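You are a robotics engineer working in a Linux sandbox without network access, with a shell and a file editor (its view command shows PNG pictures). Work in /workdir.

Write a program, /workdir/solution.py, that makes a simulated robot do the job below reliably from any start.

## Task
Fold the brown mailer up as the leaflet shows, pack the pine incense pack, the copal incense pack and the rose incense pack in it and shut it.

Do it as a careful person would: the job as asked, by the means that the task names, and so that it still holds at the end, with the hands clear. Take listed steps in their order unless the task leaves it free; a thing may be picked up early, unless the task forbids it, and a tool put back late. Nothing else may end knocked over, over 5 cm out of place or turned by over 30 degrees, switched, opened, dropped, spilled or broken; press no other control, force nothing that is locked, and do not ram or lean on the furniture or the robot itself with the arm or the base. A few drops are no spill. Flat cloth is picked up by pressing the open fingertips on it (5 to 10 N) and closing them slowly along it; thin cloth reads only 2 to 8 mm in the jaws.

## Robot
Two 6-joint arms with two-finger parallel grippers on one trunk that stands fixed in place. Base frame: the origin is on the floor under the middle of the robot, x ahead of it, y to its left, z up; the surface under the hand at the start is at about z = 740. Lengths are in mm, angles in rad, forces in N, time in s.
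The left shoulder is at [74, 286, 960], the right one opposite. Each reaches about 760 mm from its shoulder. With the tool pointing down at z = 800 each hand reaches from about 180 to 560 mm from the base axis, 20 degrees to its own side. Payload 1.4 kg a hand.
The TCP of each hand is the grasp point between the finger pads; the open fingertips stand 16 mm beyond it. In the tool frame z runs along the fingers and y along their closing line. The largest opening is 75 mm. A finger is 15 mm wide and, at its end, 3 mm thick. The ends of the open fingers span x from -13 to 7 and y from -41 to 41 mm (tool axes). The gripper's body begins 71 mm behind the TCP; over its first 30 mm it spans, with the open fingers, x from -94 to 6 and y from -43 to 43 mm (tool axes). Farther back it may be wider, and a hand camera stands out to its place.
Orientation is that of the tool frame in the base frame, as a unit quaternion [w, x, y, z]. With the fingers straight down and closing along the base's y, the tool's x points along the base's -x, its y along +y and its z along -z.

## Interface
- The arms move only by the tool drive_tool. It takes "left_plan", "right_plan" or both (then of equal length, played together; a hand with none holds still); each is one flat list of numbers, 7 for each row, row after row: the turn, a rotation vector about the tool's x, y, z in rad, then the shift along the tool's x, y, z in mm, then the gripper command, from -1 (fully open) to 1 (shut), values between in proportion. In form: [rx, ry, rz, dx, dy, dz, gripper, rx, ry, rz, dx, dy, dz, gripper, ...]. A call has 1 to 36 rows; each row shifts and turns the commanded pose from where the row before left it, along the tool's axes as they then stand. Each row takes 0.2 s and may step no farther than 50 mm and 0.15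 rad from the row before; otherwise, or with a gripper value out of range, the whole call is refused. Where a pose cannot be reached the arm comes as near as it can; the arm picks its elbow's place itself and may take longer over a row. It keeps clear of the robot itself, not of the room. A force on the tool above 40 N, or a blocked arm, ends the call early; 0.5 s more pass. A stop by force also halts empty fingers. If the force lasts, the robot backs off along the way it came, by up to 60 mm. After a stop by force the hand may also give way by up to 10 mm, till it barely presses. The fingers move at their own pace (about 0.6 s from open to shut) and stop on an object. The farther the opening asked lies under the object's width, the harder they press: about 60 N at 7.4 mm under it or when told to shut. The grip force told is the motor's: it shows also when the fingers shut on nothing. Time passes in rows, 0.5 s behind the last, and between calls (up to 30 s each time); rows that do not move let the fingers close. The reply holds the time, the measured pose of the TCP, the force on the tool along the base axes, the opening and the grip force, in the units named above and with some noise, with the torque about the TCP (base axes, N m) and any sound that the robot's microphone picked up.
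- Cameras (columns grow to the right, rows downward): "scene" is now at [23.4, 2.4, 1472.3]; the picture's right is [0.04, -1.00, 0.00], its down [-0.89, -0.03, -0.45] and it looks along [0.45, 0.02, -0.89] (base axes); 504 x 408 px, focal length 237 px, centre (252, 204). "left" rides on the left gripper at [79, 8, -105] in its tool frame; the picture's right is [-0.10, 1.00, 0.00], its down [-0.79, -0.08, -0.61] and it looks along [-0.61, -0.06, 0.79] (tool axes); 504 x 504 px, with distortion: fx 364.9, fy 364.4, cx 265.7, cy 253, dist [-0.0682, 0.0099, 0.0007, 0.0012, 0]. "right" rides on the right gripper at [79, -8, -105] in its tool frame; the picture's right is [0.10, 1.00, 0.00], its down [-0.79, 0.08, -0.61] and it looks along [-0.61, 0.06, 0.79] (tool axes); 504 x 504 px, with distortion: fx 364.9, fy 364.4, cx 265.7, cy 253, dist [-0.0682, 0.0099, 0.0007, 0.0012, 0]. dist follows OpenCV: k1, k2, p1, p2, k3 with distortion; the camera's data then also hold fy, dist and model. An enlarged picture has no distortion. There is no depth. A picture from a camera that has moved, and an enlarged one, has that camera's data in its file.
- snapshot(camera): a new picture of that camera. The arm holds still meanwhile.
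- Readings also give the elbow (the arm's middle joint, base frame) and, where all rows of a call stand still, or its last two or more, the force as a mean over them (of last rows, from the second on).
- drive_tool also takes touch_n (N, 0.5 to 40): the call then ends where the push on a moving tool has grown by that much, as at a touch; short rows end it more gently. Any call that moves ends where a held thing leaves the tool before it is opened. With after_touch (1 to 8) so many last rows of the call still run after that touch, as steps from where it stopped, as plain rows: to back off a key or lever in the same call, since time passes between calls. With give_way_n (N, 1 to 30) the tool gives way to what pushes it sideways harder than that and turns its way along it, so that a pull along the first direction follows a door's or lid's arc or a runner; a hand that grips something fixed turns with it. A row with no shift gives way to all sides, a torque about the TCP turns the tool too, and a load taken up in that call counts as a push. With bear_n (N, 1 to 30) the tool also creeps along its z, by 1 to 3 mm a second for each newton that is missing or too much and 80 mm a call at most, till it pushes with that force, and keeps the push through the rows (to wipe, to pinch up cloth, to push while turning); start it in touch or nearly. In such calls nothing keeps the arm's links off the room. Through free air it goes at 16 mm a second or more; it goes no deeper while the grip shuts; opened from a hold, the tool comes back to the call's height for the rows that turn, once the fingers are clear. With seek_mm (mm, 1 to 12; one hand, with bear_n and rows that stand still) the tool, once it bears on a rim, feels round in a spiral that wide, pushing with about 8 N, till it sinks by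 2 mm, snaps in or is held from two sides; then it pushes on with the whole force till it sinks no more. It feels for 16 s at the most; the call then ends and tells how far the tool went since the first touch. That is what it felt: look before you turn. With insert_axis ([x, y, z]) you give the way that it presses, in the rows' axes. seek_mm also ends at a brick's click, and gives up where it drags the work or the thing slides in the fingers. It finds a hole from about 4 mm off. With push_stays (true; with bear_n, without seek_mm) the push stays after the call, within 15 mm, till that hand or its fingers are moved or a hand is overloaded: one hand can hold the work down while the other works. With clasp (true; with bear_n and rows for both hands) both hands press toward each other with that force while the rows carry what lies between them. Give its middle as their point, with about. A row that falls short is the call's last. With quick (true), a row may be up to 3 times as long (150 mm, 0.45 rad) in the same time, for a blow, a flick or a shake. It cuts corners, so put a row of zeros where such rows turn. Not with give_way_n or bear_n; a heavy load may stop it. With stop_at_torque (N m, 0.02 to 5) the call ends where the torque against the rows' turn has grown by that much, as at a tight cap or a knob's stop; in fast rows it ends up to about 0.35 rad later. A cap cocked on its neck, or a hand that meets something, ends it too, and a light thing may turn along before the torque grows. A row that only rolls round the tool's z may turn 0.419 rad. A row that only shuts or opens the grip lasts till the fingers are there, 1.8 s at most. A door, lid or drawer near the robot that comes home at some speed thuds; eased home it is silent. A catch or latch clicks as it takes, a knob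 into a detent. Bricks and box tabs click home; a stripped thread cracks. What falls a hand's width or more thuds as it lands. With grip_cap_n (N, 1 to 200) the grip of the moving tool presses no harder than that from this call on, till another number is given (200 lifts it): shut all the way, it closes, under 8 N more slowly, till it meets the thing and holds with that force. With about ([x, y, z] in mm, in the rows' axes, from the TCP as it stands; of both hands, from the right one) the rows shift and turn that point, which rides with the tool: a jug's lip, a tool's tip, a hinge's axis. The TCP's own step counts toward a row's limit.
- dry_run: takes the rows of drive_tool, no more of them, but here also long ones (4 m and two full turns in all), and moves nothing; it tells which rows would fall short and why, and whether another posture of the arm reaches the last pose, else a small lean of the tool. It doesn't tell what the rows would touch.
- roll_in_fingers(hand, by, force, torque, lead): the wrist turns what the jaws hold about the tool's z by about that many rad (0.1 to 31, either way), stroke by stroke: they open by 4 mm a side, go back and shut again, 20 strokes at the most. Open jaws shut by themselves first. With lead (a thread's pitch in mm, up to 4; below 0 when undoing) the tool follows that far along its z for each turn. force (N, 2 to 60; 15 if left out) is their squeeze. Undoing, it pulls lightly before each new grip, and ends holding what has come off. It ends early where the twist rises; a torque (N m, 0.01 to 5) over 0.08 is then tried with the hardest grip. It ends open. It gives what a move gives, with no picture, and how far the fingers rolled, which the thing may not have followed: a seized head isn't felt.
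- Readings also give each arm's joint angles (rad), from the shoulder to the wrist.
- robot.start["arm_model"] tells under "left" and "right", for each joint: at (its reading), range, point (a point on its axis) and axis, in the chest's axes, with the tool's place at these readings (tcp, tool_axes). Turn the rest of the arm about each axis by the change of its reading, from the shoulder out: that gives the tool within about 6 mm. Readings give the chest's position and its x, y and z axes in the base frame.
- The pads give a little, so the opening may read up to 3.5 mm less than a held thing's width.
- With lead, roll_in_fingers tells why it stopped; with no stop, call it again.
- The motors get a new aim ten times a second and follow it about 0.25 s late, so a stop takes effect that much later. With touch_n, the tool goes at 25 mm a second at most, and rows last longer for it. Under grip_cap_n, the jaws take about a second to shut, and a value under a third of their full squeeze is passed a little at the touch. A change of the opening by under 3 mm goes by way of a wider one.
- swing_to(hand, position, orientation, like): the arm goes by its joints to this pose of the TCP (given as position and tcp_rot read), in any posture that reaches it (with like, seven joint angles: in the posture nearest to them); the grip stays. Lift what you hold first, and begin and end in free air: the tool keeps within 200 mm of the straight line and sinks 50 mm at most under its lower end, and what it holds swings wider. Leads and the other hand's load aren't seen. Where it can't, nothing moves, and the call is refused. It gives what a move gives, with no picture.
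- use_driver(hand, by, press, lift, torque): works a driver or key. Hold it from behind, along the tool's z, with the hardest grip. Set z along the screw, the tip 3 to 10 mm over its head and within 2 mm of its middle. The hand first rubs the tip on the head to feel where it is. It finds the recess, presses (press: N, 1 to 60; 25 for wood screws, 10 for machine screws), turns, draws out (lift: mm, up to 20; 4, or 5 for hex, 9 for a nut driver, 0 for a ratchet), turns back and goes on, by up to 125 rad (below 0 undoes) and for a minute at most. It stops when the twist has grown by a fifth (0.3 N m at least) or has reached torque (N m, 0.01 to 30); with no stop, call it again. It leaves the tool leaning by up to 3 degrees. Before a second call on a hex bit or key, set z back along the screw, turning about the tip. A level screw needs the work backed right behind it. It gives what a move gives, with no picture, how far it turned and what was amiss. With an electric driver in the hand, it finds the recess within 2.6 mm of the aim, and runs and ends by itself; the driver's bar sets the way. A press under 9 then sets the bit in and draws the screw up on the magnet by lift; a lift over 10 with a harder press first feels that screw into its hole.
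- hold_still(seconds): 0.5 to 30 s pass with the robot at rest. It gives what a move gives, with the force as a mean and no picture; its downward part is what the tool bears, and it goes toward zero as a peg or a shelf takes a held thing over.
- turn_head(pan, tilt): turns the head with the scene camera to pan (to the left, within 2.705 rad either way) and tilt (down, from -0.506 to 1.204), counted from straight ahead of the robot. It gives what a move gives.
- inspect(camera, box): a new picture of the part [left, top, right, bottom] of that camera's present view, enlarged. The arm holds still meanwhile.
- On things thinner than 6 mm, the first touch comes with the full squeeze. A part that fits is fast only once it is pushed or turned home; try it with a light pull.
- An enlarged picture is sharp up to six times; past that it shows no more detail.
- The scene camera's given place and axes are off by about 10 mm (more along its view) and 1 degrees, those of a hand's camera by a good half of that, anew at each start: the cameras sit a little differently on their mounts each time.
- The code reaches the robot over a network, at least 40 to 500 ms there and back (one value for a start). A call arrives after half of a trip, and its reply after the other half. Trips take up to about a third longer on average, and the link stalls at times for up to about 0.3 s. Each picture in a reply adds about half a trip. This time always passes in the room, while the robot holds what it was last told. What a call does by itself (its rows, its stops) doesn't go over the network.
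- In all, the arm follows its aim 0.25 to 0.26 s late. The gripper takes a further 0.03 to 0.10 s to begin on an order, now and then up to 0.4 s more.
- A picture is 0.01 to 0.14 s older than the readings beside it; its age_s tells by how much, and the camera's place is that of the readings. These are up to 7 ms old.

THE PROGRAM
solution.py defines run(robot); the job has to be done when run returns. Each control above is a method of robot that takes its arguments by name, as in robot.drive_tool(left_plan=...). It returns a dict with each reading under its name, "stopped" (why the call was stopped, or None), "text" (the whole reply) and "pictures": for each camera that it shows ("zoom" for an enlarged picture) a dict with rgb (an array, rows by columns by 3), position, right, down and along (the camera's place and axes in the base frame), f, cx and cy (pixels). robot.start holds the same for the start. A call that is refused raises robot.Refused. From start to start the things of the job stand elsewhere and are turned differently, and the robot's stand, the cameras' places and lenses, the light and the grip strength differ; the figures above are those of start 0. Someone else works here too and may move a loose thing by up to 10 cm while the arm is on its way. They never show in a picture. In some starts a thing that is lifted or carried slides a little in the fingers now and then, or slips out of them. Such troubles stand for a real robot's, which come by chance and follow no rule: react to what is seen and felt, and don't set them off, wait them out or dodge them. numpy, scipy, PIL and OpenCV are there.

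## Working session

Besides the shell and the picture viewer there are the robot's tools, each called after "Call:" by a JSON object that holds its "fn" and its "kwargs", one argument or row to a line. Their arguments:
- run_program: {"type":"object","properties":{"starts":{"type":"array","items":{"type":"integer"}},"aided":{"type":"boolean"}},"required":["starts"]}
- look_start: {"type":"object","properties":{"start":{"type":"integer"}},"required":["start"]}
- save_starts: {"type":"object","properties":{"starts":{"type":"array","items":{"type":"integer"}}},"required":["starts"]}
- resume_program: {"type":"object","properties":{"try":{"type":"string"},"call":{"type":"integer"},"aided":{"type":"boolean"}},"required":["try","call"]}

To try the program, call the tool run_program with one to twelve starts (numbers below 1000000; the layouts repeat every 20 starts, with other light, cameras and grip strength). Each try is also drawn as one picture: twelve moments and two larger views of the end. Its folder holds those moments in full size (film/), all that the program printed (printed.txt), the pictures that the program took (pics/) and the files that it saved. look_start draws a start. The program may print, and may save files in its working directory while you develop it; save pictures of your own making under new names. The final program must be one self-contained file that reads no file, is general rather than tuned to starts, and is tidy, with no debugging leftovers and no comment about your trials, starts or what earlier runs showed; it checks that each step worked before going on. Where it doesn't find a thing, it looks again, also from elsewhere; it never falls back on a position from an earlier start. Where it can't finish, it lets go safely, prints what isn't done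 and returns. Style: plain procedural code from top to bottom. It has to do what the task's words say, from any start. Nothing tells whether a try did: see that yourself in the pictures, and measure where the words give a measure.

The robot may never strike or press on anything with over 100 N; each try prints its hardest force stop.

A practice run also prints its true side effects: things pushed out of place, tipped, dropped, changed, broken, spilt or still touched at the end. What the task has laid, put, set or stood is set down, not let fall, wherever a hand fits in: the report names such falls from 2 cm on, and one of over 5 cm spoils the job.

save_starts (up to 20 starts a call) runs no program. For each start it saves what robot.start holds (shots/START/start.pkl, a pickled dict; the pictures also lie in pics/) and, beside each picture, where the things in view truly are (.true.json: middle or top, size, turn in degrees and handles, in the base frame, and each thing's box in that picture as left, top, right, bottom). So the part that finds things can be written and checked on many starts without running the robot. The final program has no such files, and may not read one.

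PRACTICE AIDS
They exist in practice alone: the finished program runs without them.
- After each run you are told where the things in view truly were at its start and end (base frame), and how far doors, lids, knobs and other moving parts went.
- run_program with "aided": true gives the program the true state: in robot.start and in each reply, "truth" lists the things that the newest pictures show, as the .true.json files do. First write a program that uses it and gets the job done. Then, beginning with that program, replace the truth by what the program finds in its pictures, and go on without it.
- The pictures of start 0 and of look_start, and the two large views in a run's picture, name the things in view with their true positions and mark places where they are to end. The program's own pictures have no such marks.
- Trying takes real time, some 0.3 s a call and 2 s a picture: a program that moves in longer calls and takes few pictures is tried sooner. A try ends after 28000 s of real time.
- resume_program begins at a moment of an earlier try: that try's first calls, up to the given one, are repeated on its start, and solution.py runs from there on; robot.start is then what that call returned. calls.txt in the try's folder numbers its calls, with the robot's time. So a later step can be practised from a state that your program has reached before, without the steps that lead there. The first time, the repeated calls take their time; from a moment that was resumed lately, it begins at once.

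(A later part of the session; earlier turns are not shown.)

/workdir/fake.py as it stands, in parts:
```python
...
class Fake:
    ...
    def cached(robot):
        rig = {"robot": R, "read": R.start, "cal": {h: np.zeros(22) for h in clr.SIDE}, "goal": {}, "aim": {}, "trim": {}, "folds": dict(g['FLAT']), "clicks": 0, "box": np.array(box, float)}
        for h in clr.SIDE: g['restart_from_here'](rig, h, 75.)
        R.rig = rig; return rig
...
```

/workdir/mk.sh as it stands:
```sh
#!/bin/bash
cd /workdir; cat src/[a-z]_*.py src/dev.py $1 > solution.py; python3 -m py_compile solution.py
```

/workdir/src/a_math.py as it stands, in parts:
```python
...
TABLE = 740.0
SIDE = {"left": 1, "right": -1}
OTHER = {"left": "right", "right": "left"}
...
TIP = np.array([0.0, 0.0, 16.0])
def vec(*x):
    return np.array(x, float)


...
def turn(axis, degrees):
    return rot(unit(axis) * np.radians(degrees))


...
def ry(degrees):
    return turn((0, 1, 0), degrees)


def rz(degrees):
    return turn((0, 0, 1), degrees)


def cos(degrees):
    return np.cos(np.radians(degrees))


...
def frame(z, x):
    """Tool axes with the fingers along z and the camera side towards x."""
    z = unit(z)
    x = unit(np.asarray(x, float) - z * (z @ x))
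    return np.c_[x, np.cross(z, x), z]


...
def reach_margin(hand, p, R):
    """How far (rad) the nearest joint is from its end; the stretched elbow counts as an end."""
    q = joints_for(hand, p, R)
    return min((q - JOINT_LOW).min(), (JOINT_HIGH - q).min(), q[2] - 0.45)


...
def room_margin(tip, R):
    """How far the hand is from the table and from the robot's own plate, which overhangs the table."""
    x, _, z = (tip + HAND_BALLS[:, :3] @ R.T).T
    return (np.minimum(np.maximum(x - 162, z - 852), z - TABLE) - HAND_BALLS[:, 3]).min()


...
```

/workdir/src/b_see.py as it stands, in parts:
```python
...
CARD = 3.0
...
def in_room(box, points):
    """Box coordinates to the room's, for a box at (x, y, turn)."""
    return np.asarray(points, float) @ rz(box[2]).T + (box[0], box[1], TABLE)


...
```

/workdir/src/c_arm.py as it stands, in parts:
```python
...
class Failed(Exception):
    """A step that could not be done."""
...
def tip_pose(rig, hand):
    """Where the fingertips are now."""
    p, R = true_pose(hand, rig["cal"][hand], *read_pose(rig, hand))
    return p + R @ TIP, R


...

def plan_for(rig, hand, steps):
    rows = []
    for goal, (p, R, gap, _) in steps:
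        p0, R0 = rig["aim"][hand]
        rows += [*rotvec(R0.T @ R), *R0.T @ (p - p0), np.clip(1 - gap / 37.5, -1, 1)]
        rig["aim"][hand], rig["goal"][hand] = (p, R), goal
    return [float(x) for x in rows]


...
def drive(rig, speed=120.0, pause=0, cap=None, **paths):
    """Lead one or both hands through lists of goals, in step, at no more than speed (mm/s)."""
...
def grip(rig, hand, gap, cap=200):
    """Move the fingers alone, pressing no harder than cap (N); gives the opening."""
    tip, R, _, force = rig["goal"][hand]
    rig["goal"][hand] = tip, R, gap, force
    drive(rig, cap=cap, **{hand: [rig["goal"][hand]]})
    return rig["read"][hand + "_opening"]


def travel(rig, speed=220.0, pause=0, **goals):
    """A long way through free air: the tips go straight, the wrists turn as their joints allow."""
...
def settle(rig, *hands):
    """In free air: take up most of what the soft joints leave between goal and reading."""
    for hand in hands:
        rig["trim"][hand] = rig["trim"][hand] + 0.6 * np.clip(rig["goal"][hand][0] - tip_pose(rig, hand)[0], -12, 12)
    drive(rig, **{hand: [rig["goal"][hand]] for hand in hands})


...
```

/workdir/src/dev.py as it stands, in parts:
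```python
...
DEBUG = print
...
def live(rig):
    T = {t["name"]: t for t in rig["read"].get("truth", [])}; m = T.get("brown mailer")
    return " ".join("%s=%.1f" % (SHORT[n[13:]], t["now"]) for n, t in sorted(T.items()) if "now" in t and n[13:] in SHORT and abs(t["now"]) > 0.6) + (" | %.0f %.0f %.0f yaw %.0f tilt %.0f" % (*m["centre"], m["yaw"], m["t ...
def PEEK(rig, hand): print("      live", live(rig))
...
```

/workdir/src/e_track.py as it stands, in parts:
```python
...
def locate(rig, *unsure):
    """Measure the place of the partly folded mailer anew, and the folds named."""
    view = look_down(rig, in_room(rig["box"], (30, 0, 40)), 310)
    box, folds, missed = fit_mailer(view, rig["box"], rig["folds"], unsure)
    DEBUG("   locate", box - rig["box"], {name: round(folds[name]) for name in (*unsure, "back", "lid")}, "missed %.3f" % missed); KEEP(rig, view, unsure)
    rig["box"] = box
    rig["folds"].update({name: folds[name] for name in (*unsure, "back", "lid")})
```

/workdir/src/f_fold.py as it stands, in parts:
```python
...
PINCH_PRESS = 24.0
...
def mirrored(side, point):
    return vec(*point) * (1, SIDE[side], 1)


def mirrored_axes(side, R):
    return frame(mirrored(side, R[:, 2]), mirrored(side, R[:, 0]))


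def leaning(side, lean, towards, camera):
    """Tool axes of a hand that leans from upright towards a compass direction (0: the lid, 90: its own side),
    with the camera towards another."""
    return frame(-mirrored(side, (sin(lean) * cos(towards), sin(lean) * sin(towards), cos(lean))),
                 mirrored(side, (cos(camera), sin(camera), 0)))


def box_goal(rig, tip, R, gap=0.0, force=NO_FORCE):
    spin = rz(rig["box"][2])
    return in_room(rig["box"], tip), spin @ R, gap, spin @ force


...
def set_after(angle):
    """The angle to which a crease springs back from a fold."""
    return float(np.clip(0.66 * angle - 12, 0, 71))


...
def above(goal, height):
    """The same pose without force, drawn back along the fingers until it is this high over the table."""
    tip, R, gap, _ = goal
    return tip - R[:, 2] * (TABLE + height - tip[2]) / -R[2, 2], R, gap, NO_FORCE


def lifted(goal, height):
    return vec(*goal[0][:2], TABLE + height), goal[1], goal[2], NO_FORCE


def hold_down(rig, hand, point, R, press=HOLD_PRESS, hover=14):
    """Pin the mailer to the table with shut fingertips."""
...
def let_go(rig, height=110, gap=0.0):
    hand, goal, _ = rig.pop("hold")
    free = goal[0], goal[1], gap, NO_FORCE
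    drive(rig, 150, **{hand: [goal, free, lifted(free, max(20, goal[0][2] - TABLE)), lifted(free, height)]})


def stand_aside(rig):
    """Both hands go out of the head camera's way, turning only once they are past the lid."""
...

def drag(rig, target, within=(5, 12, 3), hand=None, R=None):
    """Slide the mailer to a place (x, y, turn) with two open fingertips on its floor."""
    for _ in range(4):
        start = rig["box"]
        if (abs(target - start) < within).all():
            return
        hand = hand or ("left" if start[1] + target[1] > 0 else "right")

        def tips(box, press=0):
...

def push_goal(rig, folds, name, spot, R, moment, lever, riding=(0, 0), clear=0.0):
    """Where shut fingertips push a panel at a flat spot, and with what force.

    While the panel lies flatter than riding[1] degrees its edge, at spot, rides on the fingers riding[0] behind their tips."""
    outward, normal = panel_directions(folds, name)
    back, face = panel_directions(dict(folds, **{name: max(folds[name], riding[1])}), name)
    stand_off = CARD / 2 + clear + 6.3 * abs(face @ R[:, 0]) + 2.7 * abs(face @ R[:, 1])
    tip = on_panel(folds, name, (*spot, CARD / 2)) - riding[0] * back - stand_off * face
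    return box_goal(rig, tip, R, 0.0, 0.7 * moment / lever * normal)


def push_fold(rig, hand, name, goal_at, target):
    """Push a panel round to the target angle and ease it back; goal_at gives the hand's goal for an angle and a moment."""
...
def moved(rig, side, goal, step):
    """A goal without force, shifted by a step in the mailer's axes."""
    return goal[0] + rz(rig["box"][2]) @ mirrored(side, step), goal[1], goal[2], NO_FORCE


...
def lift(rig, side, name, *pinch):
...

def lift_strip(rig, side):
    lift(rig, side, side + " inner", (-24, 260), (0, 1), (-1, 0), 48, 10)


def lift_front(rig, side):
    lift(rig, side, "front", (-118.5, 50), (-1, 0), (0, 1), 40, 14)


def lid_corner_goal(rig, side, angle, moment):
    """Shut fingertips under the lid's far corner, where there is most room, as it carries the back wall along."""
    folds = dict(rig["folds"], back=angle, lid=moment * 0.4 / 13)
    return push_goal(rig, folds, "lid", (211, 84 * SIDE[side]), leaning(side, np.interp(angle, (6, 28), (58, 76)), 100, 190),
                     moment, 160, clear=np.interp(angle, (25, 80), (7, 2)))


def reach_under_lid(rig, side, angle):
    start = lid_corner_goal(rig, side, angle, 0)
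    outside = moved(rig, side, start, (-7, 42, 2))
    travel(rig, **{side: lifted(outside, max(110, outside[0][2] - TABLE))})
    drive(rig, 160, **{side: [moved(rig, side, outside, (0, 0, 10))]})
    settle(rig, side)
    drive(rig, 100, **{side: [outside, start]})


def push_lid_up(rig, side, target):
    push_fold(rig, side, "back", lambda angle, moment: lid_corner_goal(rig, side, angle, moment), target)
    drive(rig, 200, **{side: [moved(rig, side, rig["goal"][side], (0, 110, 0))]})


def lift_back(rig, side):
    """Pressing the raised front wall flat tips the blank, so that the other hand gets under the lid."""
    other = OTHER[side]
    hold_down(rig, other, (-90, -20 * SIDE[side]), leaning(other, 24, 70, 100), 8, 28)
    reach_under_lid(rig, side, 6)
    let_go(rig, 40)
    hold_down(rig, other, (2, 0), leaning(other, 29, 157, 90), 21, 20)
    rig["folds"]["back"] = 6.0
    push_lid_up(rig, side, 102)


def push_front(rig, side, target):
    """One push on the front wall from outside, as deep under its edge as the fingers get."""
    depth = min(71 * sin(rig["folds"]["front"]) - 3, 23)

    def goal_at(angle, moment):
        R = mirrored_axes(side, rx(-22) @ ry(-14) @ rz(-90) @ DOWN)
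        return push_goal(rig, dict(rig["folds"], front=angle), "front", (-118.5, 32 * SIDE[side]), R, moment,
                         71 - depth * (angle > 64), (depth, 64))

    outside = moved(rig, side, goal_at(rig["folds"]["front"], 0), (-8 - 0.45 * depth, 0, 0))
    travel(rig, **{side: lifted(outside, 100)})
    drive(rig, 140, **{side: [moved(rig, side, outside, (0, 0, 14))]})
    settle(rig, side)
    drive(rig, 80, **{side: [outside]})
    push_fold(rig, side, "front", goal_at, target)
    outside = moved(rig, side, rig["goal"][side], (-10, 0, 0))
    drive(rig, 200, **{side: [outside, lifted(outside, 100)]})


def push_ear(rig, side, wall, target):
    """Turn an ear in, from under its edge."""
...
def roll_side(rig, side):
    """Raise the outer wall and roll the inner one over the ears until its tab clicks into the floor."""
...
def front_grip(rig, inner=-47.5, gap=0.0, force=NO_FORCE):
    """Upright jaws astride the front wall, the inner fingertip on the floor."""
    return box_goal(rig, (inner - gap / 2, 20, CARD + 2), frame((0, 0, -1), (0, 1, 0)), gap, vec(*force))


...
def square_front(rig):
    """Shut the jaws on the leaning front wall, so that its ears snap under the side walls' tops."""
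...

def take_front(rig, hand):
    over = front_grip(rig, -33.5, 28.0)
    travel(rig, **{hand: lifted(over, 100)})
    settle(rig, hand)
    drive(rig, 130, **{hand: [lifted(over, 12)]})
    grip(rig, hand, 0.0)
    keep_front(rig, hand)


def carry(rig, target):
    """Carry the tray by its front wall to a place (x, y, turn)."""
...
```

Call:
{"fn": "run_program", "kwargs": {
  "starts": [12,2],
  "aided": true
}}

```text
start 12: the program ran to its end; ended at 64 s after 38 calls; force stops 1, the hardest at 40 N; side effects: order mailer is still touched; picture: runs/067_start12/film.png
truly, at the start (base frame, mm): brown mailer middle [238.0, -99.0, 741.0], turned -86.0 degrees; pine incense pack middle [351.0, 266.0, 748.0], turned -86.0 degrees; brown mailer inside top [242.0, -99.0, 743.0], turned -86.0 degrees; copal incense pack middle [463.0, -284.0, 748.0], turned -71.0 degrees; rose incense pack middle [450.0, -368.0, 748.0], turned -91.0 degrees; brown mailer left back ear middle [309.0, 38.0, 741.0], turned to 0.0 degrees (shut 90.0, open 0.0); brown mailer left outer wall middle [227.0, 50.0, 741.0], turned to -0.0 degrees (shut 90.0, open 0.0); brown mailer left wall top middle [224.0, 88.0, 741.0], turned to -0.0 degrees (shut 90.0, open 0.0); brown mailer left inner wall middle [221.0, 126.0, 741.0], turned to -0.0 degrees (shut 90.0, open 0.0); brown mailer left lid wing middle [391.0, 41.0, 741.0], turned to 0.0 degrees (shut 90.0, open 0.0); brown mailer back wall middle [321.0, -93.0, 741.0], turned to -0.0 degrees (shut 90.0, open 0.0); brown mailer lid middle [402.0, -87.0, 741.0], turned to -0.0 degrees (shut 90.0, open 0.0); brown mailer front wall middle [155.0, -105.0, 741.0], turned to -0.0 degrees (shut 90.0, open 0.0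); brown mailer right inner wall middle [255.0, -324.0, 741.0], turned to -0.0 degrees (shut 90.0, open 0.0); brown mailer right wall top middle [252.0, -286.0, 741.0], turned to -0.0 degrees (shut 90.0, open 0.0); brown mailer right back ear middle [329.0, -223.0, 741.0], turned to 0.0 degrees (shut 90.0, open 0.0)
truly, at the end (base frame, mm): brown mailer middle [260.0, -109.0, 741.0], turned -85.0 degrees; pine incense pack middle [351.0, 266.0, 748.0], turned -86.0 degrees; brown mailer inside top [264.0, -109.0, 743.0], turned -85.0 degrees; copal incense pack middle [463.0, -284.0, 748.0], turned -71.0 degrees; rose incense pack middle [450.0, -368.0, 748.0], turned -91.0 degrees; brown mailer back wall middle [343.0, -102.0, 742.0], turned to 0.1 degrees (shut 90.0, open 0.0); brown mailer front wall middle [178.0, -117.0, 742.0], turned to 0.1 degrees (shut 90.0, open 0.0); brown mailer lid middle [424.0, -94.0, 742.0], turned to -0.0 degrees (shut 90.0, open 0.0); brown mailer right back ear middle [354.0, -232.0, 742.0], turned to 0.6 degrees (shut 90.0, open 0.0); brown mailer left back ear middle [329.0, 28.0, 742.0], turned to 0.5 degrees (shut 90.0, open 0.0); brown mailer right outer wall middle [274.0, -258.0, 742.0], turned to 0.1 degrees (shut 90.0, open 0.0); brown mailer left outer wall middle [246.0, 39.0, 742.0], turned to 0.2 degrees (shut 90.0, open 0.0); brown mailer right front ear middle [192.0, -247.0, 742.0], turned to 0.0 degrees (shut 90.0, open 0.0); brown mailer right lid wing middle [435.0, -221.0, 742.0], turned to 0.2 degrees (shut 90.0, open 0.0); brown mailer left front ear middle [167.0, 13.0, 742.0], turned to 0.4 degrees (shut 90.0, open 0.0); brown mailer left lid wing middle [411.0, 33.0, 742.0], turned to 0.2 degrees (shut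 90.0, open 0.0)
truly, parts that move: brown mailer left back ear turns from 90 (shut) to 0 (open) degrees: 0 at the start, 0 to 0.5 on the way, 0.5 at the end; brown mailer left outer wall turns from 90 (shut) to 0 (open) degrees: -0 at the start, -0 to 0.2 on the way, 0.2 at the end; brown mailer left wall top turns from 90 (shut) to 0 (open) degrees: -0 at the start, -0 to -0 on the way, 0 at the end; brown mailer left inner wall turns from 90 (shut) to 0 (open) degrees: -0 at the start, -0 to -0 on the way, -0 at the end; brown mailer left lid wing turns from 90 (shut) to 0 (open) degrees: 0 at the start, 0 to 0.2 on the way, 0.2 at the end; brown mailer back wall turns from 90 (shut) to 0 (open) degrees: -0 at the start, -0 to 0.2 on the way, 0.1 at the end; brown mailer lid turns from 90 (shut) to 0 (open) degrees: -0 at the start, -0.2 to 0.5 on the way, -0 at the end; brown mailer front wall turns from 90 (shut) to 0 (open) degrees: -0 at the start, -0 to 0.1 on the way, 0.1 at the end
focus |  | 238 -99 741 yaw -86 tilt 0
v8 [30.  0.  0.] hand [21.1 -3.3 -0.3] card [14. -1.  0.]
v8 [  0.   0. -14.] hand [ 28.2 -16.5 346.8] card [17.1 -8.2 -1. ]
v8 [ 0.  0. 14.] hand [28.1  0.4 -1.1] card [18. -2.  0.]
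v8 [-30.   0.   0.] hand [ 4.5 -0.2  0.5] card [ 2. -2.  0.]
v8 lean [30.  0.  0.] hand [16.8 -3.5 -0.3] card [11. -2.  0.]
v8 lean [  0.   0. -14.] hand [ 25.  -12.3 346.2] card [12. -5.  0.]
v8 lean [ 0.  0. 14.] hand [23.5 -0.8 -0.9] card [12.9 -2.8  1. ]
   !! right hand out of reach, approached as far as the arm can: row 5 (row 5: the arm would meet the robot's body; short by 9.0 mm and 0.0 rad)
v8 lean [-30.   0.   0.] hand [18.4 -1.1 -0.5] card [10.9 -2.8  1. ]
   !! right hand out of reach, approached as far as the arm can: row 1 (row 1: the arm would meet the robot's body; short by 16.0 mm and 0.035 rad)
u8 [30.  0.  0.] hand [ 5.5 -1.9 -1.4] card [0. 0. 0.]
u8 [  0.   0. -14.] hand [  6.3   0.7 -12.9] card [ 1. -1.  0.]
u8 [ 0.  0. 14.] hand [ 4.5  0.9 -3.6] card [ 1. -1.  0.]
u8 [-30.   0.   0.] hand [-0.8 -2.  -0.3] card [ 1. -1.  0.]
   !! right hand out of reach, approached as far as the arm can: row 3 (row 3: the arm would meet the robot's body; short by 5.0 mm and 0.017 rad)
v16 [30.  0.  0.] hand [ 5.1 -3.4 -0.3] card [0. 0. 0.]
   !! stopped in row 6 (right hand): the force on the tool passed its limit at 40 N (the readings are from after the stop); the commanded pose is now the measured one
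v16 [  0.   0. -14.] hand [ 1.6 -7.3 -2.9] card [ 4.1 -6.2 -1. ]
v16 [ 0.  0. 14.] hand [15.6 -3.1 -4.2] card [13.1 -4.2 -1. ]
   !! right hand out of reach, approached as far as the arm can: row 5 (row 5: the arm would meet the robot's body; short by 8.0 mm and 0.0 rad)
v16 [-30.   0.   0.] hand [11.1 -5.4 -2.9] card [13.1 -3.2 -1. ]
   !! right hand out of reach, approached as far as the arm can: row 1 (row 1: the arm would meet the robot's body; short by 6.0 mm and 0.035 rad)

start 2: the program ran to its end; ended at 56 s after 38 calls; force stops 0; side effects: none; picture: runs/067_start2/film.png
truly, at the start (base frame, mm): brown mailer middle [278.0, -76.0, 741.0], turned -118.0 degrees; pine incense pack middle [237.0, 232.0, 748.0], turned -112.0 degrees; brown mailer inside top [282.0, -78.0, 743.0], turned -118.0 degrees; copal incense pack middle [495.0, -312.0, 748.0], turned 92.0 degrees; rose incense pack middle [464.0, -369.0, 748.0], turned -91.0 degrees; brown mailer right lid wing middle [364.0, -265.0, 741.0], turned to 0.0 degrees (shut 90.0, open 0.0); brown mailer right back ear middle [290.0, -230.0, 741.0], turned to 0.0 degrees (shut 90.0, open 0.0); brown mailer left front ear middle [267.0, 77.0, 741.0], turned to -0.0 degrees (shut 90.0, open 0.0); brown mailer left outer wall middle [347.0, 56.0, 741.0], turned to -0.0 degrees (shut 90.0, open 0.0); brown mailer right outer wall middle [210.0, -208.0, 741.0], turned to -0.0 degrees (shut 90.0, open 0.0); brown mailer lid middle [424.0, -152.0, 741.0], turned to -0.0 degrees (shut 90.0, open 0.0); brown mailer front wall middle [205.0, -38.0, 741.0], turned to -0.0 degrees (shut 90.0, open 0.0); brown mailer left wall top middle [365.0, 90.0, 741.0], turned to -0.0 degrees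 (shut 90.0, open 0.0); brown mailer right inner wall middle [174.0, -276.0, 741.0], turned to -0.0 degrees (shut 90.0, open 0.0); brown mailer back wall middle [352.0, -115.0, 741.0], turned to -0.0 degrees (shut 90.0, open 0.0); brown mailer tuck flap middle [493.0, -188.0, 741.0], turned to -0.0 degrees (shut 90.0, open 0.0)
truly, at the end (base frame, mm): brown mailer middle [285.0, -61.0, 742.0], turned -119.0 degrees; pine incense pack middle [237.0, 232.0, 748.0], turned -112.0 degrees; brown mailer inside top [289.0, -63.0, 743.0], turned -119.0 degrees; copal incense pack middle [495.0, -312.0, 748.0], turned 92.0 degrees; rose incense pack middle [464.0, -369.0, 748.0], turned -91.0 degrees; brown mailer back wall middle [358.0, -101.0, 741.0], turned to 0.0 degrees (shut 90.0, open 0.0); brown mailer lid middle [429.0, -140.0, 742.0], turned to 0.0 degrees (shut 90.0, open 0.0); brown mailer right back ear middle [294.0, -215.0, 742.0], turned to 0.2 degrees (shut 90.0, open 0.0); brown mailer left back ear middle [419.0, 15.0, 742.0], turned to 0.6 degrees (shut 90.0, open 0.0); brown mailer front wall middle [213.0, -21.0, 742.0], turned to 0.1 degrees (shut 90.0, open 0.0); brown mailer right lid wing middle [367.0, -252.0, 742.0], turned to 0.3 degrees (shut 90.0, open 0.0); brown mailer right outer wall middle [213.0, -192.0, 742.0], turned to 0.0 degrees (shut 90.0, open 0.0); brown mailer left lid wing middle [490.0, -27.0, 742.0], turned to 0.4 degrees (shut 90.0, open 0.0); brown mailer left outer wall middle [357.0, 70.0, 742.0], turned to 0.2 degrees (shut 90.0, open 0.0); brown mailer tuck flap middle [498.0, -177.0, 742.0], turned to 0.0 degrees (shut 90.0, open 0.0); brown mailer right front ear middle [151.0, -136.0, 742.0], turned to 0.0 degrees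 (shut 90.0, open 0.0)
truly, parts that move: brown mailer right lid wing turns from 90 (shut) to 0 (open) degrees: 0 at the start, 0 to 0.3 on the way, 0.3 at the end; brown mailer right back ear turns from 90 (shut) to 0 (open) degrees: 0 at the start, 0 to 0.2 on the way, 0.2 at the end; brown mailer left front ear turns from 90 (shut) to 0 (open) degrees: -0 at the start, -0 to -0 on the way, 0 at the end; brown mailer left outer wall turns from 90 (shut) to 0 (open) degrees: -0 at the start, -0 to 0.2 on the way, 0.2 at the end; brown mailer right outer wall turns from 90 (shut) to 0 (open) degrees: -0 at the start, -0 to 0.1 on the way, 0 at the end; brown mailer lid turns from 90 (shut) to 0 (open) degrees: -0 at the start, -0 to 0.2 on the way, 0 at the end; brown mailer front wall turns from 90 (shut) to 0 (open) degrees: -0 at the start, -0 to 0.1 on the way, 0.1 at the end; brown mailer left wall top turns from 90 (shut) to 0 (open) degrees: -0 at the start, -0 to -0 on the way, 0 at the end
focus |  | 278 -76 741 yaw -118 tilt 0
v8 [30.  0.  0.] hand [27.2  0.6  0.8] card [17.6  3.1  1. ]
v8 [ 0.  0. 14.] hand [34.3 18.9 12.9] card [20.1  8.2  2. ]
v8 [  0.   0. -14.] hand [27.8  0.5  1.1] card [17.6  1.1  1. ]
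v8 [-30.   0.   0.] hand [0.3 0.1 0.6] card [0. 0. 0.]
v8 lean [30.  0.  0.] hand [20.1  1.1  1.3] card [13.  2.  0.]
v8 lean [ 0.  0. 14.] hand [33.6 17.2 13.5] card [18.  8.  0.]
v8 lean [  0.   0. -14.] hand [32.2  2.4  0.7] card [16.  4.  0.]
v8 lean [-30.   0.   0.] hand [5.  3.5 1.1] card [-2.6  0.9 -1. ]
u8 [30.  0.  0.] hand [27.8 -3.5 -0.4] card [16.6 -0.9  1. ]
u8 [ 0.  0. 14.] hand [31.8  6.8 12.8] card [24.1  8.2  2. ]
u8 [  0.   0. -14.] hand [30.6 -1.3  1.1] card [24.6  9.1  1. ]
u8 [-30.   0.   0.] hand [ 8.4  4.4 -0.1] card [12.6 11.1  1. ]
v16 [30.  0.  0.] hand [20.7 -0.9  1.2] card [13.  2.  0.]
v16 [ 0.  0. 14.] hand [28.1 16.4 12.8] card [16.6  9.1  1. ]
v16 [  0.   0. -14.] hand [21.5 -2.   2. ] card [15.  4.  0.]
v16 [-30.   0.   0.] hand [-2.5 -0.2  1.4] card [-2.6  1.9 -1. ]
```

```bash
cd /workdir
python3 - <<'E'
s=open('src/f_fold.py').read()
a=s.index('def drag('); b=s.index('def push_goal(')
s=s[:a]+'''def slide(rig, target, notch, within):
    """Two fingertips on the table, one in a notch on either side, take the blank along to a place (x, y, turn)."""
    for _ in range(4):
        start = rig["box"]
        if (abs(target - start) < within).all():
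            return
        ends = {hand: [in_room(box, mirrored(hand, (*notch, 0))) for box in (start, target)] for hand in SIDE}

        def tips(hand, share, lean, press=0, play=0):
            box = start + (target - start) * share
            ahead = np.clip((ends[hand][1] - ends[hand][0]) @ rz(target[2]) / 5, -1, 1) * play
            return box_goal({"box": box}, mirrored(hand, (*notch, 0)) + ahead, ry(8 * (notch[0] < 0)) @ leaning(hand, lean, 90, 90),
                            0.0, vec(0, 0, -press))

        leans = {hand: next((lean for lean in range(5, 30, 3) if all(reachable(hand, tips(hand, share, lean)) for share in (0, 1))), 30)
                 for hand in SIDE}

        def both(*args):
            return {hand: tips(hand, args[0], lean, *args[1:]) for hand, lean in leans.items()}

        travel(rig, **{hand: lifted(goal, 80) for hand, goal in both(0).items()})
        drive(rig, 160, **{hand: [lifted(goal, 12)] for hand, goal in both(0).items()})
        settle(rig, *SIDE)
        drive(rig, 60, **{hand: [goal] for hand, goal in both(0, 4).items()})
        drive(rig, 60, **{hand: [both(share, 4, 7)[hand] for share in (0.2, 0.4, 0.6, 0.8, 1)] for hand in SIDE})
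        for hand in SIDE:
            rig["trim"][hand] += (rig["goal"][hand][0] - tip_pose(rig, hand)[0]) * (0.8, 0.8, 0)
        drive(rig, 60, pause=1, **{hand: [rig["goal"][hand]] for hand in SIDE})
        DEBUG("   slide", start, target, [tip_pose(rig, hand)[0] - rig["goal"][hand][0] for hand in SIDE], live(rig))
        for hand in SIDE:
            rig["trim"][hand][:2] = 0
        drive(rig, 140, **{hand: [goal, lifted(goal, 20), lifted(goal, 80)] for hand, goal in both(1, 0, 3).items()})
        rig["box"] = np.array(target, float)
        stand_aside(rig)
        locate(rig)
    raise Failed("the blank could not be moved into reach")


def pinch_up(rig, side, edge, outward, camera, span, roll, squeeze):
    """Raise a flat flap: one fingertip pins its crease, the other pinches its edge, a span away, and the hand rolls.

    Gives the angle at which the flap then rests, or None if it has slipped."""
    out, wide = vec(*outward, 0), span + 6.0

    def rolled(angle, gap, press, rise=0):
        spin = turn(np.cross(out, (0, 0, 1)), angle)
        inner = vec(*edge, CARD + rise) - out * (span + 2.5 if angle < 0 else span - 1)
        return box_goal(rig, mirrored(side, inner + spin @ out * (gap or span - 3) / 2),
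                        mirrored_axes(side, spin @ frame((0, 0, -1), (*camera, 0))), gap, vec(0, 0, -press))

    over = rolled(-2.5, wide, 0)
    travel(rig, **{side: above(over, 60)})
    drive(rig, **{side: [above(over, 9)]})
    settle(rig, side)
    drive(rig, 70, **{side: [over, rolled(-2.5, wide, PINCH_PRESS)]})
    angles, gaps = np.linspace(4, roll, 7), [grip(rig, side, 0.0, squeeze)]
    for part in (angles[:3], angles[3:]):
        drive(rig, 55, **{side: [rolled(a, 0.0, PINCH_PRESS) for a in part]})
        gaps.append(rig["read"][side + "_opening"])
        if gaps[-1] < span - 10:
            break
    DEBUG("   pinch gaps", gaps, live(rig))
    rest = set_after(part[-1])
    drive(rig, 140, **{side: [rolled((part[-1] + rest) / 2, 0.0, PINCH_PRESS), rolled(rest, 0.0, 10)]})
    grip(rig, side, wide)
    last = rolled(rest, wide, 0, 2)
    drive(rig, 140, **{side: [last, above(last, 100)]})
    return rest if gaps[-1] >= span - 10 else None


'''+s[b:]
a=s.index('def lift_strip('); b=s.index('def push_front(')
s=s[:a]+'''def lift_strip(rig, side):
    lift(rig, side, side + " inner", (-26, 260), (0, 1), (-1, 0), 69, 48, 10)


def lift_front(rig, side):
    lift(rig, side, "front", (-118.5, 80), (-1, 0), (0, 1), 69, 40, 14)


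def lift_wing(rig, side):
    lift(rig, side, side + " wing", (169, 164), (0, 1), (-1, 0), 62, 46, 9)


def under_lid(rig, side, angle, moment, out=84):
    """Shut fingertips under the lid as it carries the back wall along."""
    folds = dict(rig["folds"], back=angle, lid=moment * 0.3 / 13)
    return push_goal(rig, folds, "lid", (np.interp(angle, (6, 50), (172, 205)), out * SIDE[side]),
                     leaning(side, np.interp(angle, (6, 28), (58, 76)), 100, 190),
                     moment, np.interp(angle, (6, 50), (125, 158)), clear=np.interp(angle, (25, 80), (7, 2)))


def lift_back(rig, side):
    """Fingertips slide in under the raised wing and push the lid up, and the back wall with it."""
    other = OTHER[side]
    hold_down(rig, other, (8, 0), leaning(other, 29, 140, 90), 21, 20)
    rig["folds"]["back"] = max(rig["folds"]["back"], 7.0)
    start = under_lid(rig, side, rig["folds"]["back"], 0)
    outside = moved(rig, side, start, (0, 92, 0))
    travel(rig, **{side: lifted(outside, max(80, outside[0][2] - TABLE))})
    drive(rig, 160, **{side: [moved(rig, side, outside, (0, 0, 6))]})
    settle(rig, side)
    drive(rig, 80, **{side: [outside, start]}); PEEK(rig, side)
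    push_fold(rig, side, "back", lambda angle, moment: under_lid(rig, side, angle, moment), 102)
    drive(rig, 200, **{side: [moved(rig, side, rig["goal"][side], (0, 120, 0))]})


'''+s[b:]
open('src/f_fold.py','w').write(s)
s=open('src/c_arm.py').read()
s=s.replace('''def plan_for(''','''def reachable(hand, goal, margin=0.1):
    return reach_margin(hand, goal[0] - goal[1] @ TIP, goal[1]) > margin and room_margin(*goal[:2]) > 16


def plan_for(''')
open('src/c_arm.py','w').write(s)
E
cat > e.py <<'E'
def main(robot):
    rig = cached(robot); y = rig["box"][1]
    slide(rig, vec(292, y, 0), (122, 139), (6, 15, 3))
    lift_wing(rig, "left"); rig["folds"]["left wing"] = 30; lift_back(rig, "left"); let_go(rig); stand_aside(rig)
    slide(rig, vec(376, y, 0), (-60, 166), (6, 25, 4))
    lift_front(rig, "right"); lift_strip(rig, "right"); lift_strip(rig, "left"); stand_aside(rig)
    hold_down(rig,"right",(15,-20),leaning("right",29,98,108)); push_front(rig,"left",90); push_front(rig,"left",110)
    push_ear(rig,"left","back",105); push_ear(rig,"left","front",105); roll_side(rig,"left"); let_go(rig); stand_aside(rig)
    hold_down(rig,"left",(0,25),leaning("left",28,95,95)); push_ear(rig,"right","back",105); push_ear(rig,"right","front",105); roll_side(rig,"right"); let_go(rig); stand_aside(rig)
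    square_front(rig); carry(rig, vec(385,5,110))
E
./mk.sh e.py; for y in "340 0 10" "340 -90 -20" "340 70 25"; do echo == $y; python3 fake.py $y | cut -c1-200; done
```

```text
== 340 0 10
  ?? pinch_up:978 lift:1031 lift_wing:1050 | lreach -18 J4 @7/8
  ?? pinch_up:984 lift:1031 lift_wing:1050 | lreach -13 J4 @0/4
  ?? pinch_up:987 lift:1031 lift_wing:1050 | lreach -12 J4 @5/6
  ?? travel:613 hold_down:889 lift_back:1064 | lreach -12 J4 @0/15
  ?? hold_down:890 lift_back:1064 main:1588 | lreach -12 J4 @0/4
  ?? hold_down:891 lift_back:1064 main:1588 | lreach -12 J4 @0/1
  ?? hold_down:893 lift_back:1064 main:1588 | lreach -12 J4 @0/6; rplate 9 j5* @5/6
  ?? travel:613 lift_back:1068 main:1588 | lreach 0 J4 @0/12
  ?? lift_back:1071 main:1588 | ltable 15 rail @0/7; lpanel -1 finger59/left wing @6/7
  ?? push_fold:1006 lift_back:1072 main:1588 | ltable 15 rail @0/24; lpanel -1 finger59/left wing @0/24; rpanel -38 j5/tuck @23/24
  ?? push_fold:1018 lift_back:1072 main:1588 | rplate 9 j5* @7/8
  ?? slide:945 main:1589 | lpanel -4 rail/left wing @9/10; rpanel 1 j5/tuck @9/10
  ?? slide:948 main:1589 | lpanel -4 rail/left wing @0/2; rpanel 1 j5/tuck @0/2
  ?? slide:952 main:1589 | lpanel -1 rail/left wing @0/5
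  ?? pinch_up:978 lift:1031 lift_front:1046 | rreach 3 J4 @7/8
  ?? push_fold:1006 push_ear:1110 main:1592 | lpanel -1 finger59/left wing @4/10
  ?? push_fold:1018 push_ear:1110 main:1592 | lpanel -1 finger66/left wing @0/4
  ?? roll_side:1139 main:1592 | lpanel 0 finger45/left outer @28/29
  ?? roll_side:1146 main:1592 | lpanel -9 j5/tuck @6/7
  ?? roll_side:1148 main:1592 | lpanel -9 j5/tuck @0/4
  ?? roll_side:1148 main:1592 | lpanel -9 j5/tuck @0/3
  ?? roll_side:1148 main:1592 | lpanel -9 j5/tuck @0/3
  ?? roll_side:1153 main:1592 | lpanel -9 j5/tuck @0/11
  ?? push_ear:1109 main:1593 | rpanel 4 finger52/right wing @1/2
  ?? push_fold:1006 push_ear:1110 main:1593 | rpanel 4 finger52/right wing @0/10
  ?? roll_side:1139 main:1593 | rpanel 0 finger45/right outer @28/29
  ?? roll_side:1146 main:1593 | rpanel -9 j5/tuck @6/7
  ?? roll_side:1148 main:1593 | rpanel -9 j5/tuck @0/4
  ?? roll_side:1148 main:1593 | rpanel -9 j5/tuck @0/3
  ?? roll_side:1148 main:1593 | rpanel -9 j5/tuck @0/3
  ?? roll_side:1153 main:1593 | rpanel -9 j5/tuck @0/11
  ?? square_front:1177 main:1594 | lpanel -1 finger45/front @5/8
  ?? square_front:1179 main:1594 | lpanel -0 finger52/front @0/6
  ?? keep_front:1163 square_front:1185 main:1594 | lpanel -1 finger45/front @0/3
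  ?? carry:1201 main:1594 | lpanel -1 finger45/front @0/21
  ?? keep_front:1163 carry:1204 main:1594 | lpanel -1 finger66/front @2/4
fake ok, 279 s, 153 calls
== 340 -90 -20
  ?? travel:613 slide:941 main:1587 | lreach -3 J3 @11/12
  ?? slide:942 main:1587 | lreach -3 J3 @0/3
  ?? pinch_up:978 lift:1031 lift_wing:1050 | lreach -3 J3 @3/6
  ?? pinch_up:978 lift:1031 lift_wing:1050 | lreach -22 J4 @7/8
  ?? pinch_up:984 lift:1031 lift_wing:1050 | lreach -17 J4 @0/4
  ?? grip:601 pinch_up:985 lift:1031 | lreach -3 J3 @0/1
  ?? pinch_up:987 lift:1031 lift_wing:1050 | lreach -12 J4 @5/6
  ?? travel:613 hold_down:889 lift_back:1064 | lreach -12 J4 @0/15
  ?? hold_down:890 lift_back:1064 main:1588 | lreach -12 J4 @0/4
  ?? hold_down:891 lift_back:1064 main:1588 | lreach -12 J4 @0/1
  ?? hold_down:893 lift_back:1064 main:1588 | lreach -12 J4 @0/6; rplate 6 j5* @5/6
  ?? travel:613 lift_back:1068 main:1588 | lreach -10 J4 @0/12
  ?? lift_back:1071 main:1588 | ltable 15 rail @0/7; lpanel -1 finger59/left wing @6/7
  ?? push_fold:1006 lift_back:1072 main:1588 | rplate 9 j5* @23/24; ltable 15 rail @0/24; lpanel -1 finger59/left wing @0/24; rpanel -40 j5/tuck @23/24
  ?? push_fold:1018 lift_back:1072 main:1588 | rplate 6 j5* @7/8
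  ?? slide:945 main:1589 | lpanel -4 rail/left wing @9/10; rpanel 1 j5/tuck @9/10
  ?? slide:948 main:1589 | lpanel -4 rail/left wing @0/2; rpanel 1 j5/tuck @0/2
  ?? slide:952 main:1589 | lpanel -1 rail/left wing @0/5; rpanel 3 j5/tuck @0/5
  ?? pinch_up:978 lift:1031 lift_strip:1042 | lreach -2 J4 @7/8
  ?? push_fold:1006 push_front:1090 main:1591 | arms -0 j5-j4 @8/9
  ?? push_fold:1018 push_front:1090 main:1591 | arms 5 j5-j4 @0/4
  ?? push_fold:1006 push_ear:1110 main:1592 | lpanel -1 finger59/left wing @4/10
  ?? push_fold:1018 push_ear:1110 main:1592 | lpanel -1 finger66/left wing @0/4
  ?? roll_side:1139 main:1592 | lpanel 0 finger45/left outer @28/29
  ?? roll_side:1146 main:1592 | lpanel -4 j5/tuck @6/7
  ?? roll_side:1148 main:1592 | lpanel -4 j5/tuck @0/4
  ?? roll_side:1148 main:1592 | lpanel -4 j5/tuck @0/3
  ?? roll_side:1148 main:1592 | lpanel -4 j5/tuck @0/3
  ?? roll_side:1153 main:1592 | lpanel -3 rail/left wing @5/11
  ?? push_ear:1109 main:1593 | rpanel 4 finger52/right wing @1/2
  ?? push_fold:1006 push_ear:1110 main:1593 | rpanel 4 finger52/right wing @0/10
  ?? roll_side:1136 main:1593 | rrack 2 finger45 @1/2
  ?? roll_side:1137 main:1593 | rrack 2 finger45 @0/1
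  ?? roll_side:1138 main:1593 | rrack -4 finger52 @0/4
  ?? roll_side:1139 main:1593 | rrack 11 finger66 @0/29; rpanel 0 finger45/right outer @28/29
  ?? roll_side:1146 main:1593 | rpanel -14 j5/tuck @6/7
  ?? roll_side:1148 main:1593 | rpanel -14 j5/tuck @0/4
  ?? roll_side:1148 main:1593 | rpanel -14 j5/tuck @0/3
  ?? roll_side:1148 main:1593 | rpanel -14 j5/tuck @0/3
  ?? roll_side:1153 main:1593 | rpanel -14 j5/tuck @0/11
  ?? square_front:1177 main:1594 | lpanel -1 finger45/front @5/8
  ?? square_front:1179 main:1594 | lpanel -0 finger52/front @0/6
  ?? keep_front:1163 square_front:1185 main:1594 | lpanel -1 finger66/front @0/3
  ?? carry:1201 main:1594 | lpanel -1 finger45/front @0/21
  ?? keep_front:1163 carry:1204 main:1594 | lpanel -1 finger45/front @2/4
fake ok, 279 s, 153 calls
== 340 70 25
  ?? travel:613 slide:941 main:1587 | rreach -3 J3 @11/12
  ?? slide:942 main:1587 | rreach -3 J3 @0/3
  ?? pinch_up:978 lift:1031 lift_wing:1050 | lreach -14 J4 @7/8
  ?? pinch_up:984 lift:1031 lift_wing:1050 | lreach 5 J4 @0/4
  ?? lift_back:1071 main:1588 | ltable 15 rail @0/7; lpanel -1 finger59/left wing @6/7
  ?? push_fold:1006 lift_back:1072 main:1588 | ltable 15 rail @0/24; lpanel -1 finger59/left wing @0/24; rpanel -42 j5/tuck @23/24
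  ?? lift_back:1073 main:1588 | lreach 3 J4 @2/3
  ?? let_go:909 main:1588 | lreach 3 J4 @0/8
  ?? travel:613 stand_aside:917 main:1588 | lreach 4 J4 @0/15
  ?? slide:945 main:1589 | lpanel -4 rail/left wing @9/10
  ?? slide:948 main:1589 | lpanel -4 rail/left wing @0/2
  ?? slide:952 main:1589 | lpanel -1 rail/left wing @0/5
  ?? pinch_up:978 lift:1031 lift_front:1046 | rreach -10 J4 @7/8
  ?? pinch_up:984 lift:1031 lift_front:1046 | rreach 4 J4 @0/4
  ?? pinch_up:978 lift:1031 lift_strip:1042 | rreach 3 J4 @7/8
  ?? push_fold:1006 push_ear:1110 main:1592 | lpanel -1 finger59/left wing @4/10
  ?? push_fold:1018 push_ear:1110 main:1592 | lpanel -1 finger66/left wing @0/4
  ?? roll_side:1139 main:1592 | lpanel 0 finger45/left outer @28/29
  ?? roll_side:1146 main:1592 | lpanel -13 j5/tuck @6/7
  ?? roll_side:1148 main:1592 | lpanel -13 j5/tuck @0/4
  ?? roll_side:1148 main:1592 | lpanel -13 j5/tuck @0/3
  ?? roll_side:1148 main:1592 | lpanel -13 j5/tuck @0/3
  ?? roll_side:1153 main:1592 | lpanel -13 j5/tuck @0/11
  ?? push_ear:1109 main:1593 | rpanel 4 finger52/right wing @1/2
  ?? push_fold:1006 push_ear:1110 main:1593 | rpanel 4 finger52/right wing @0/10
  ?? roll_side:1139 main:1593 | rpanel 0 finger45/right outer @28/29
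  ?? roll_side:1146 main:1593 | rpanel -5 j5/tuck @6/7
  ?? roll_side:1148 main:1593 | rpanel -5 j5/tuck @0/4
  ?? roll_side:1148 main:1593 | rpanel -5 j5/tuck @0/3
  ?? roll_side:1148 main:1593 | rpanel -5 j5/tuck @0/3
  ?? roll_side:1153 main:1593 | rpanel -4 j5/tuck @0/11
  ?? square_front:1177 main:1594 | lpanel -1 finger45/front @5/8
  ?? square_front:1179 main:1594 | lpanel -0 finger52/front @0/6
  ?? keep_front:1163 square_front:1185 main:1594 | lpanel -1 finger45/front @0/3
  ?? carry:1201 main:1594 | lpanel -1 finger45/front @1/21
  ?? carry:1202 main:1594 | lpanel -1 finger52/right inner @0/1
  ?? keep_front:1163 carry:1204 main:1594 | lpanel -1 finger66/front @2/4
fake ok, 279 s, 153 calls
```

```bash
cd /workdir
python3 - <<'E'
s=open('src/f_fold.py').read()
a=s.index('def lift_wing('); b=s.index('def push_front(')
s=s[:a]+'''def lid_corner_goal(rig, side, angle, moment):
    """Shut fingertips under the lid's far corner, where there is most room, as it carries the back wall along."""
    folds = dict(rig["folds"], back=angle, lid=moment * 0.4 / 13)
    return push_goal(rig, folds, "lid", (211, 84 * SIDE[side]), leaning(side, np.interp(angle, (6, 28), (58, 76)), 80, 165),
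                     moment, 160, clear=np.interp(angle, (25, 80), (7, 2)))


def reach_under_lid(rig, side, angle):
    start = lid_corner_goal(rig, side, angle, 0)
    outside = moved(rig, side, start, (4, 42, 2))
    travel(rig, **{side: lifted(outside, max(110, outside[0][2] - TABLE))})
    drive(rig, 160, **{side: [moved(rig, side, outside, (0, 0, 10))]})
    settle(rig, side)
    drive(rig, 100, **{side: [outside, start]})


def push_lid_up(rig, side, target):
    push_fold(rig, side, "back", lambda angle, moment: lid_corner_goal(rig, side, angle, moment), target)
    drive(rig, 200, **{side: [moved(rig, side, rig["goal"][side], (20, 110, 0))]})


def lift_back(rig, side):
    """Pressing the raised front wall flat tips the blank, so that the other hand gets under the lid."""
    other = OTHER[side]
    hold_down(rig, other, (-90, -30 * SIDE[side]), leaning(other, 24, 110, 120), 8, 28)
    reach_under_lid(rig, side, 6); PEEK(rig, side)
    let_go(rig, 40)
    hold_down(rig, other, (2, 0), leaning(other, 29, 157, 100), 21, 20)
    rig["folds"]["back"] = 6.0
    push_lid_up(rig, side, 102)


'''+s[b:]
s=s.replace('(-118.5, 32 * SIDE[side])','(-118.5, 60 * SIDE[side])').replace('(-118.5, 80), (-1, 0)','(-118.5, 60), (-1, 0)')
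s=s.replace('''def take_front(rig, hand):
    over = front_grip(rig, -33.5, 28.0)''','''def take_front(rig, hand):
    over = front_grip(rig, -33.5, 28.0 + 90 * cos(rig["folds"]["front"]))''')
open('src/f_fold.py','w').write(s)
E
cat > e.py <<'E'
def main(robot):
    rig = cached(robot); y = np.clip(rig["box"][1], -90, 30)
    slide(rig, vec(306, y, 40), (122, 139), (6, 15, 3))
    lift_front(rig, "right"); lift_back(rig, "left"); let_go(rig); stand_aside(rig)
    hold_down(rig,"left",(15,20),leaning("left",29,75,80)); push_front(rig,"right",90); push_front(rig,"right",110); let_go(rig); stand_aside(rig)
    take_front(rig, "right"); carry(rig, vec(376, y, 0)); let_go(rig, gap=70.0); stand_aside(rig)
    lift_strip(rig, "right"); lift_strip(rig, "left"); stand_aside(rig)
E
./mk.sh e.py; for y in "340 0 10" "310 -190 14" "337 70 25" "278 -76 -28"; do echo == $y; python3 fake.py $y | cut -c1-200; done
```

```text
== 340 0 10
  ?? pinch_up:975 lift:1031 lift_front:1046 | rplate -10 finger87* @6/7
  ?? grip:601 pinch_up:976 lift:1031 | rplate -6 finger87* @0/1
  ?? pinch_up:978 lift:1031 lift_front:1046 | rreach 1 J4 @7/8
  ?? hold_down:893 lift_back:1076 main:1593 | rplate -1 rail* @5/6
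  ?? push_fold:1006 push_lid_up:1066 lift_back:1078 | lreach -6 J3* @20/21; rplate 5 rail* @20/21; rpanel -38 j5/tuck @20/21
  ?? push_fold:1018 push_lid_up:1066 lift_back:1078 | lreach -2 J3 @0/8; rplate -1 rail* @7/8
  ?? push_lid_up:1067 lift_back:1078 main:1593 | lplate 10 cam @2/3
  ?? let_go:909 main:1593 | lplate 10 cam @0/8
  ?? push_front:1092 main:1594 | rplate 8 rail @2/3
  ?? push_front:1093 main:1594 | rplate 8 rail @0/1
  ?? push_front:1094 main:1594 | rplate 1 rail @0/1
  ?? grip:601 take_front:1198 main:1595 | rpanel 3 finger45/front @0/1
  ?? keep_front:1168 take_front:1199 main:1595 | rplate 10 cam* @4/5; rpanel -1 finger52/front @0/5
  ?? carry:1206 main:1595 | rreach -18 J6 @8/9
  ?? carry:1207 main:1595 | rreach -18 J6 @0/1
  ?? keep_front:1168 carry:1209 main:1595 | rreach -18 J6* @3/4
  ?? let_go:909 main:1595 | rreach -18 J6 @0/9; rpanel -1 finger59/front @4/9
  ?? travel:613 stand_aside:917 main:1595 | rreach -8 J6 @0/15
fake ok, 156 s, 87 calls
== 310 -190 14
  ?? pinch_up:975 lift:1031 lift_front:1046 | rplate -14 finger87* @6/7
  ?? grip:601 pinch_up:976 lift:1031 | rplate -10 finger87* @0/1
  ?? hold_down:893 lift_back:1076 main:1593 | rplate -6 rail* @5/6
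  ?? push_fold:1006 push_lid_up:1066 lift_back:1078 | lreach 4 J4 @20/21; rplate 1 rail* @20/21; rpanel -37 j5/tuck @20/21
  ?? push_fold:1018 push_lid_up:1066 lift_back:1078 | rplate -6 rail* @7/8; rpanel 4 j5/tuck @1/8
  ?? push_lid_up:1067 lift_back:1078 main:1593 | lplate 10 cam @2/3
  ?? let_go:909 main:1593 | lplate 10 cam @0/8
  ?? travel:613 push_front:1091 main:1594 | rreach 2 J6 @17/18
  ?? push_front:1092 main:1594 | rreach 2 J6 @0/3; rplate 8 rail @2/3
  ?? push_front:1093 main:1594 | rreach 2 J6 @0/1; rplate 8 rail @0/1
  ?? push_front:1094 main:1594 | rreach 2 J6 @0/1; rplate 1 rail @0/1
  ?? push_fold:1006 push_front:1095 main:1594 | rreach 5 J6 @0/10
  ?? push_front:1097 main:1594 | rreach 6 J6 @0/3
  ?? travel:613 push_front:1091 main:1594 | rreach 6 J6 @0/3
  ?? push_front:1092 main:1594 | rreach 6 J6 @0/2
  ?? push_front:1093 main:1594 | rreach 6 J6 @0/1
  ?? push_front:1094 main:1594 | rreach 6 J6 @0/1
  ?? grip:601 take_front:1198 main:1595 | rpanel 3 finger45/front @0/1
  ?? keep_front:1168 take_front:1199 main:1595 | rpanel -1 finger52/front @0/5
  ?? carry:1206 main:1595 | rreach -7 J6 @8/9
  ?? carry:1207 main:1595 | rreach -7 J6 @0/1
  ?? keep_front:1168 carry:1209 main:1595 | rreach -7 J6* @3/4
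  ?? let_go:909 main:1595 | rreach -7 J6 @0/9; rpanel -1 finger59/front @4/9
  ?? travel:613 stand_aside:917 main:1595 | rreach 4 J6 @0/15
  ?? pinch_up:978 lift:1031 lift_strip:1042 | lreach -2 J4 @7/8
fake ok, 157 s, 87 calls
== 337 70 25
  ?? travel:613 slide:941 main:1592 | rreach -3 J3 @11/12
  ?? slide:942 main:1592 | rreach -0 J3 @0/3
  ?? slide:952 main:1592 | rreach -7 J4 @4/5
  ?? travel:613 stand_aside:917 slide:954 | rreach -1 J4 @0/18
  ?? pinch_up:975 lift:1031 lift_front:1046 | rplate -9 finger87* @6/7
  ?? grip:601 pinch_up:976 lift:1031 | rplate -6 finger87* @0/1
  ?? pinch_up:978 lift:1031 lift_front:1046 | rreach -5 J4 @7/8
  ?? hold_down:893 lift_back:1076 main:1593 | rplate 1 rail* @5/6
  ?? push_fold:1006 push_lid_up:1066 lift_back:1078 | lreach -8 J3* @20/21; rplate 6 rail* @20/21; rpanel -39 j5/tuck @20/21
  ?? push_fold:1018 push_lid_up:1066 lift_back:1078 | lreach -3 J3 @0/8; rplate 1 rail* @7/8
  ?? push_lid_up:1067 lift_back:1078 main:1593 | lplate 10 cam @2/3
  ?? let_go:909 main:1593 | lplate 10 cam @0/8
  ?? push_front:1092 main:1594 | rplate 8 rail @2/3
  ?? push_front:1093 main:1594 | rplate 8 rail @0/1
  ?? push_front:1094 main:1594 | rplate 1 rail @0/1
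  ?? grip:601 take_front:1198 main:1595 | rpanel 3 finger45/front @0/1
  ?? keep_front:1168 take_front:1199 main:1595 | rplate 10 cam* @4/5; rpanel -1 finger52/front @0/5
  ?? carry:1206 main:1595 | rreach -21 J6 @8/9
  ?? carry:1207 main:1595 | rreach -21 J6 @0/1
  ?? keep_front:1168 carry:1209 main:1595 | rreach -21 J6* @3/4
  ?? let_go:909 main:1595 | rreach -21 J6 @7/9; rpanel -1 finger59/front @4/9
  ?? travel:613 stand_aside:917 main:1595 | rreach -9 J6 @0/14
fake ok, 155 s, 87 calls
== 278 -76 -28
  ?? pinch_up:975 lift:1031 lift_front:1046 | rplate -13 finger87* @6/7
  ?? grip:601 pinch_up:976 lift:1031 | rplate -9 finger87* @0/1
  ?? hold_down:893 lift_back:1076 main:1593 | rplate -5 rail* @5/6
  ?? push_fold:1006 push_lid_up:1066 lift_back:1078 | lreach 3 J4 @20/21; rplate 1 rail* @20/21; rpanel -37 j5/tuck @20/21
  ?? push_fold:1018 push_lid_up:1066 lift_back:1078 | lreach 5 J3 @0/8; rplate -5 rail* @7/8
  ?? push_lid_up:1067 lift_back:1078 main:1593 | lplate 10 cam @2/3
  ?? let_go:909 main:1593 | lplate 10 cam @0/8
  ?? push_front:1092 main:1594 | rplate 8 rail @2/3
  ?? push_front:1093 main:1594 | rplate 8 rail @0/1
  ?? push_front:1094 main:1594 | rplate 1 rail @0/1
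  ?? grip:601 take_front:1198 main:1595 | rpanel 3 finger45/front @0/1
  ?? keep_front:1168 take_front:1199 main:1595 | rpanel -1 finger52/front @0/5
  ?? carry:1206 main:1595 | rreach -9 J6 @8/9
  ?? carry:1207 main:1595 | rreach -9 J6 @0/1
  ?? keep_front:1168 carry:1209 main:1595 | rreach -9 J6 @0/4
  ?? let_go:909 main:1595 | rreach -9 J6 @1/9; rpanel -1 finger59/front @4/9
  ?? travel:613 stand_aside:917 main:1595 | rreach 2 J6 @0/15
  ?? pinch_up:978 lift:1031 lift_strip:1042 | lreach 1 J4 @7/8
fake ok, 157 s, 87 calls
```

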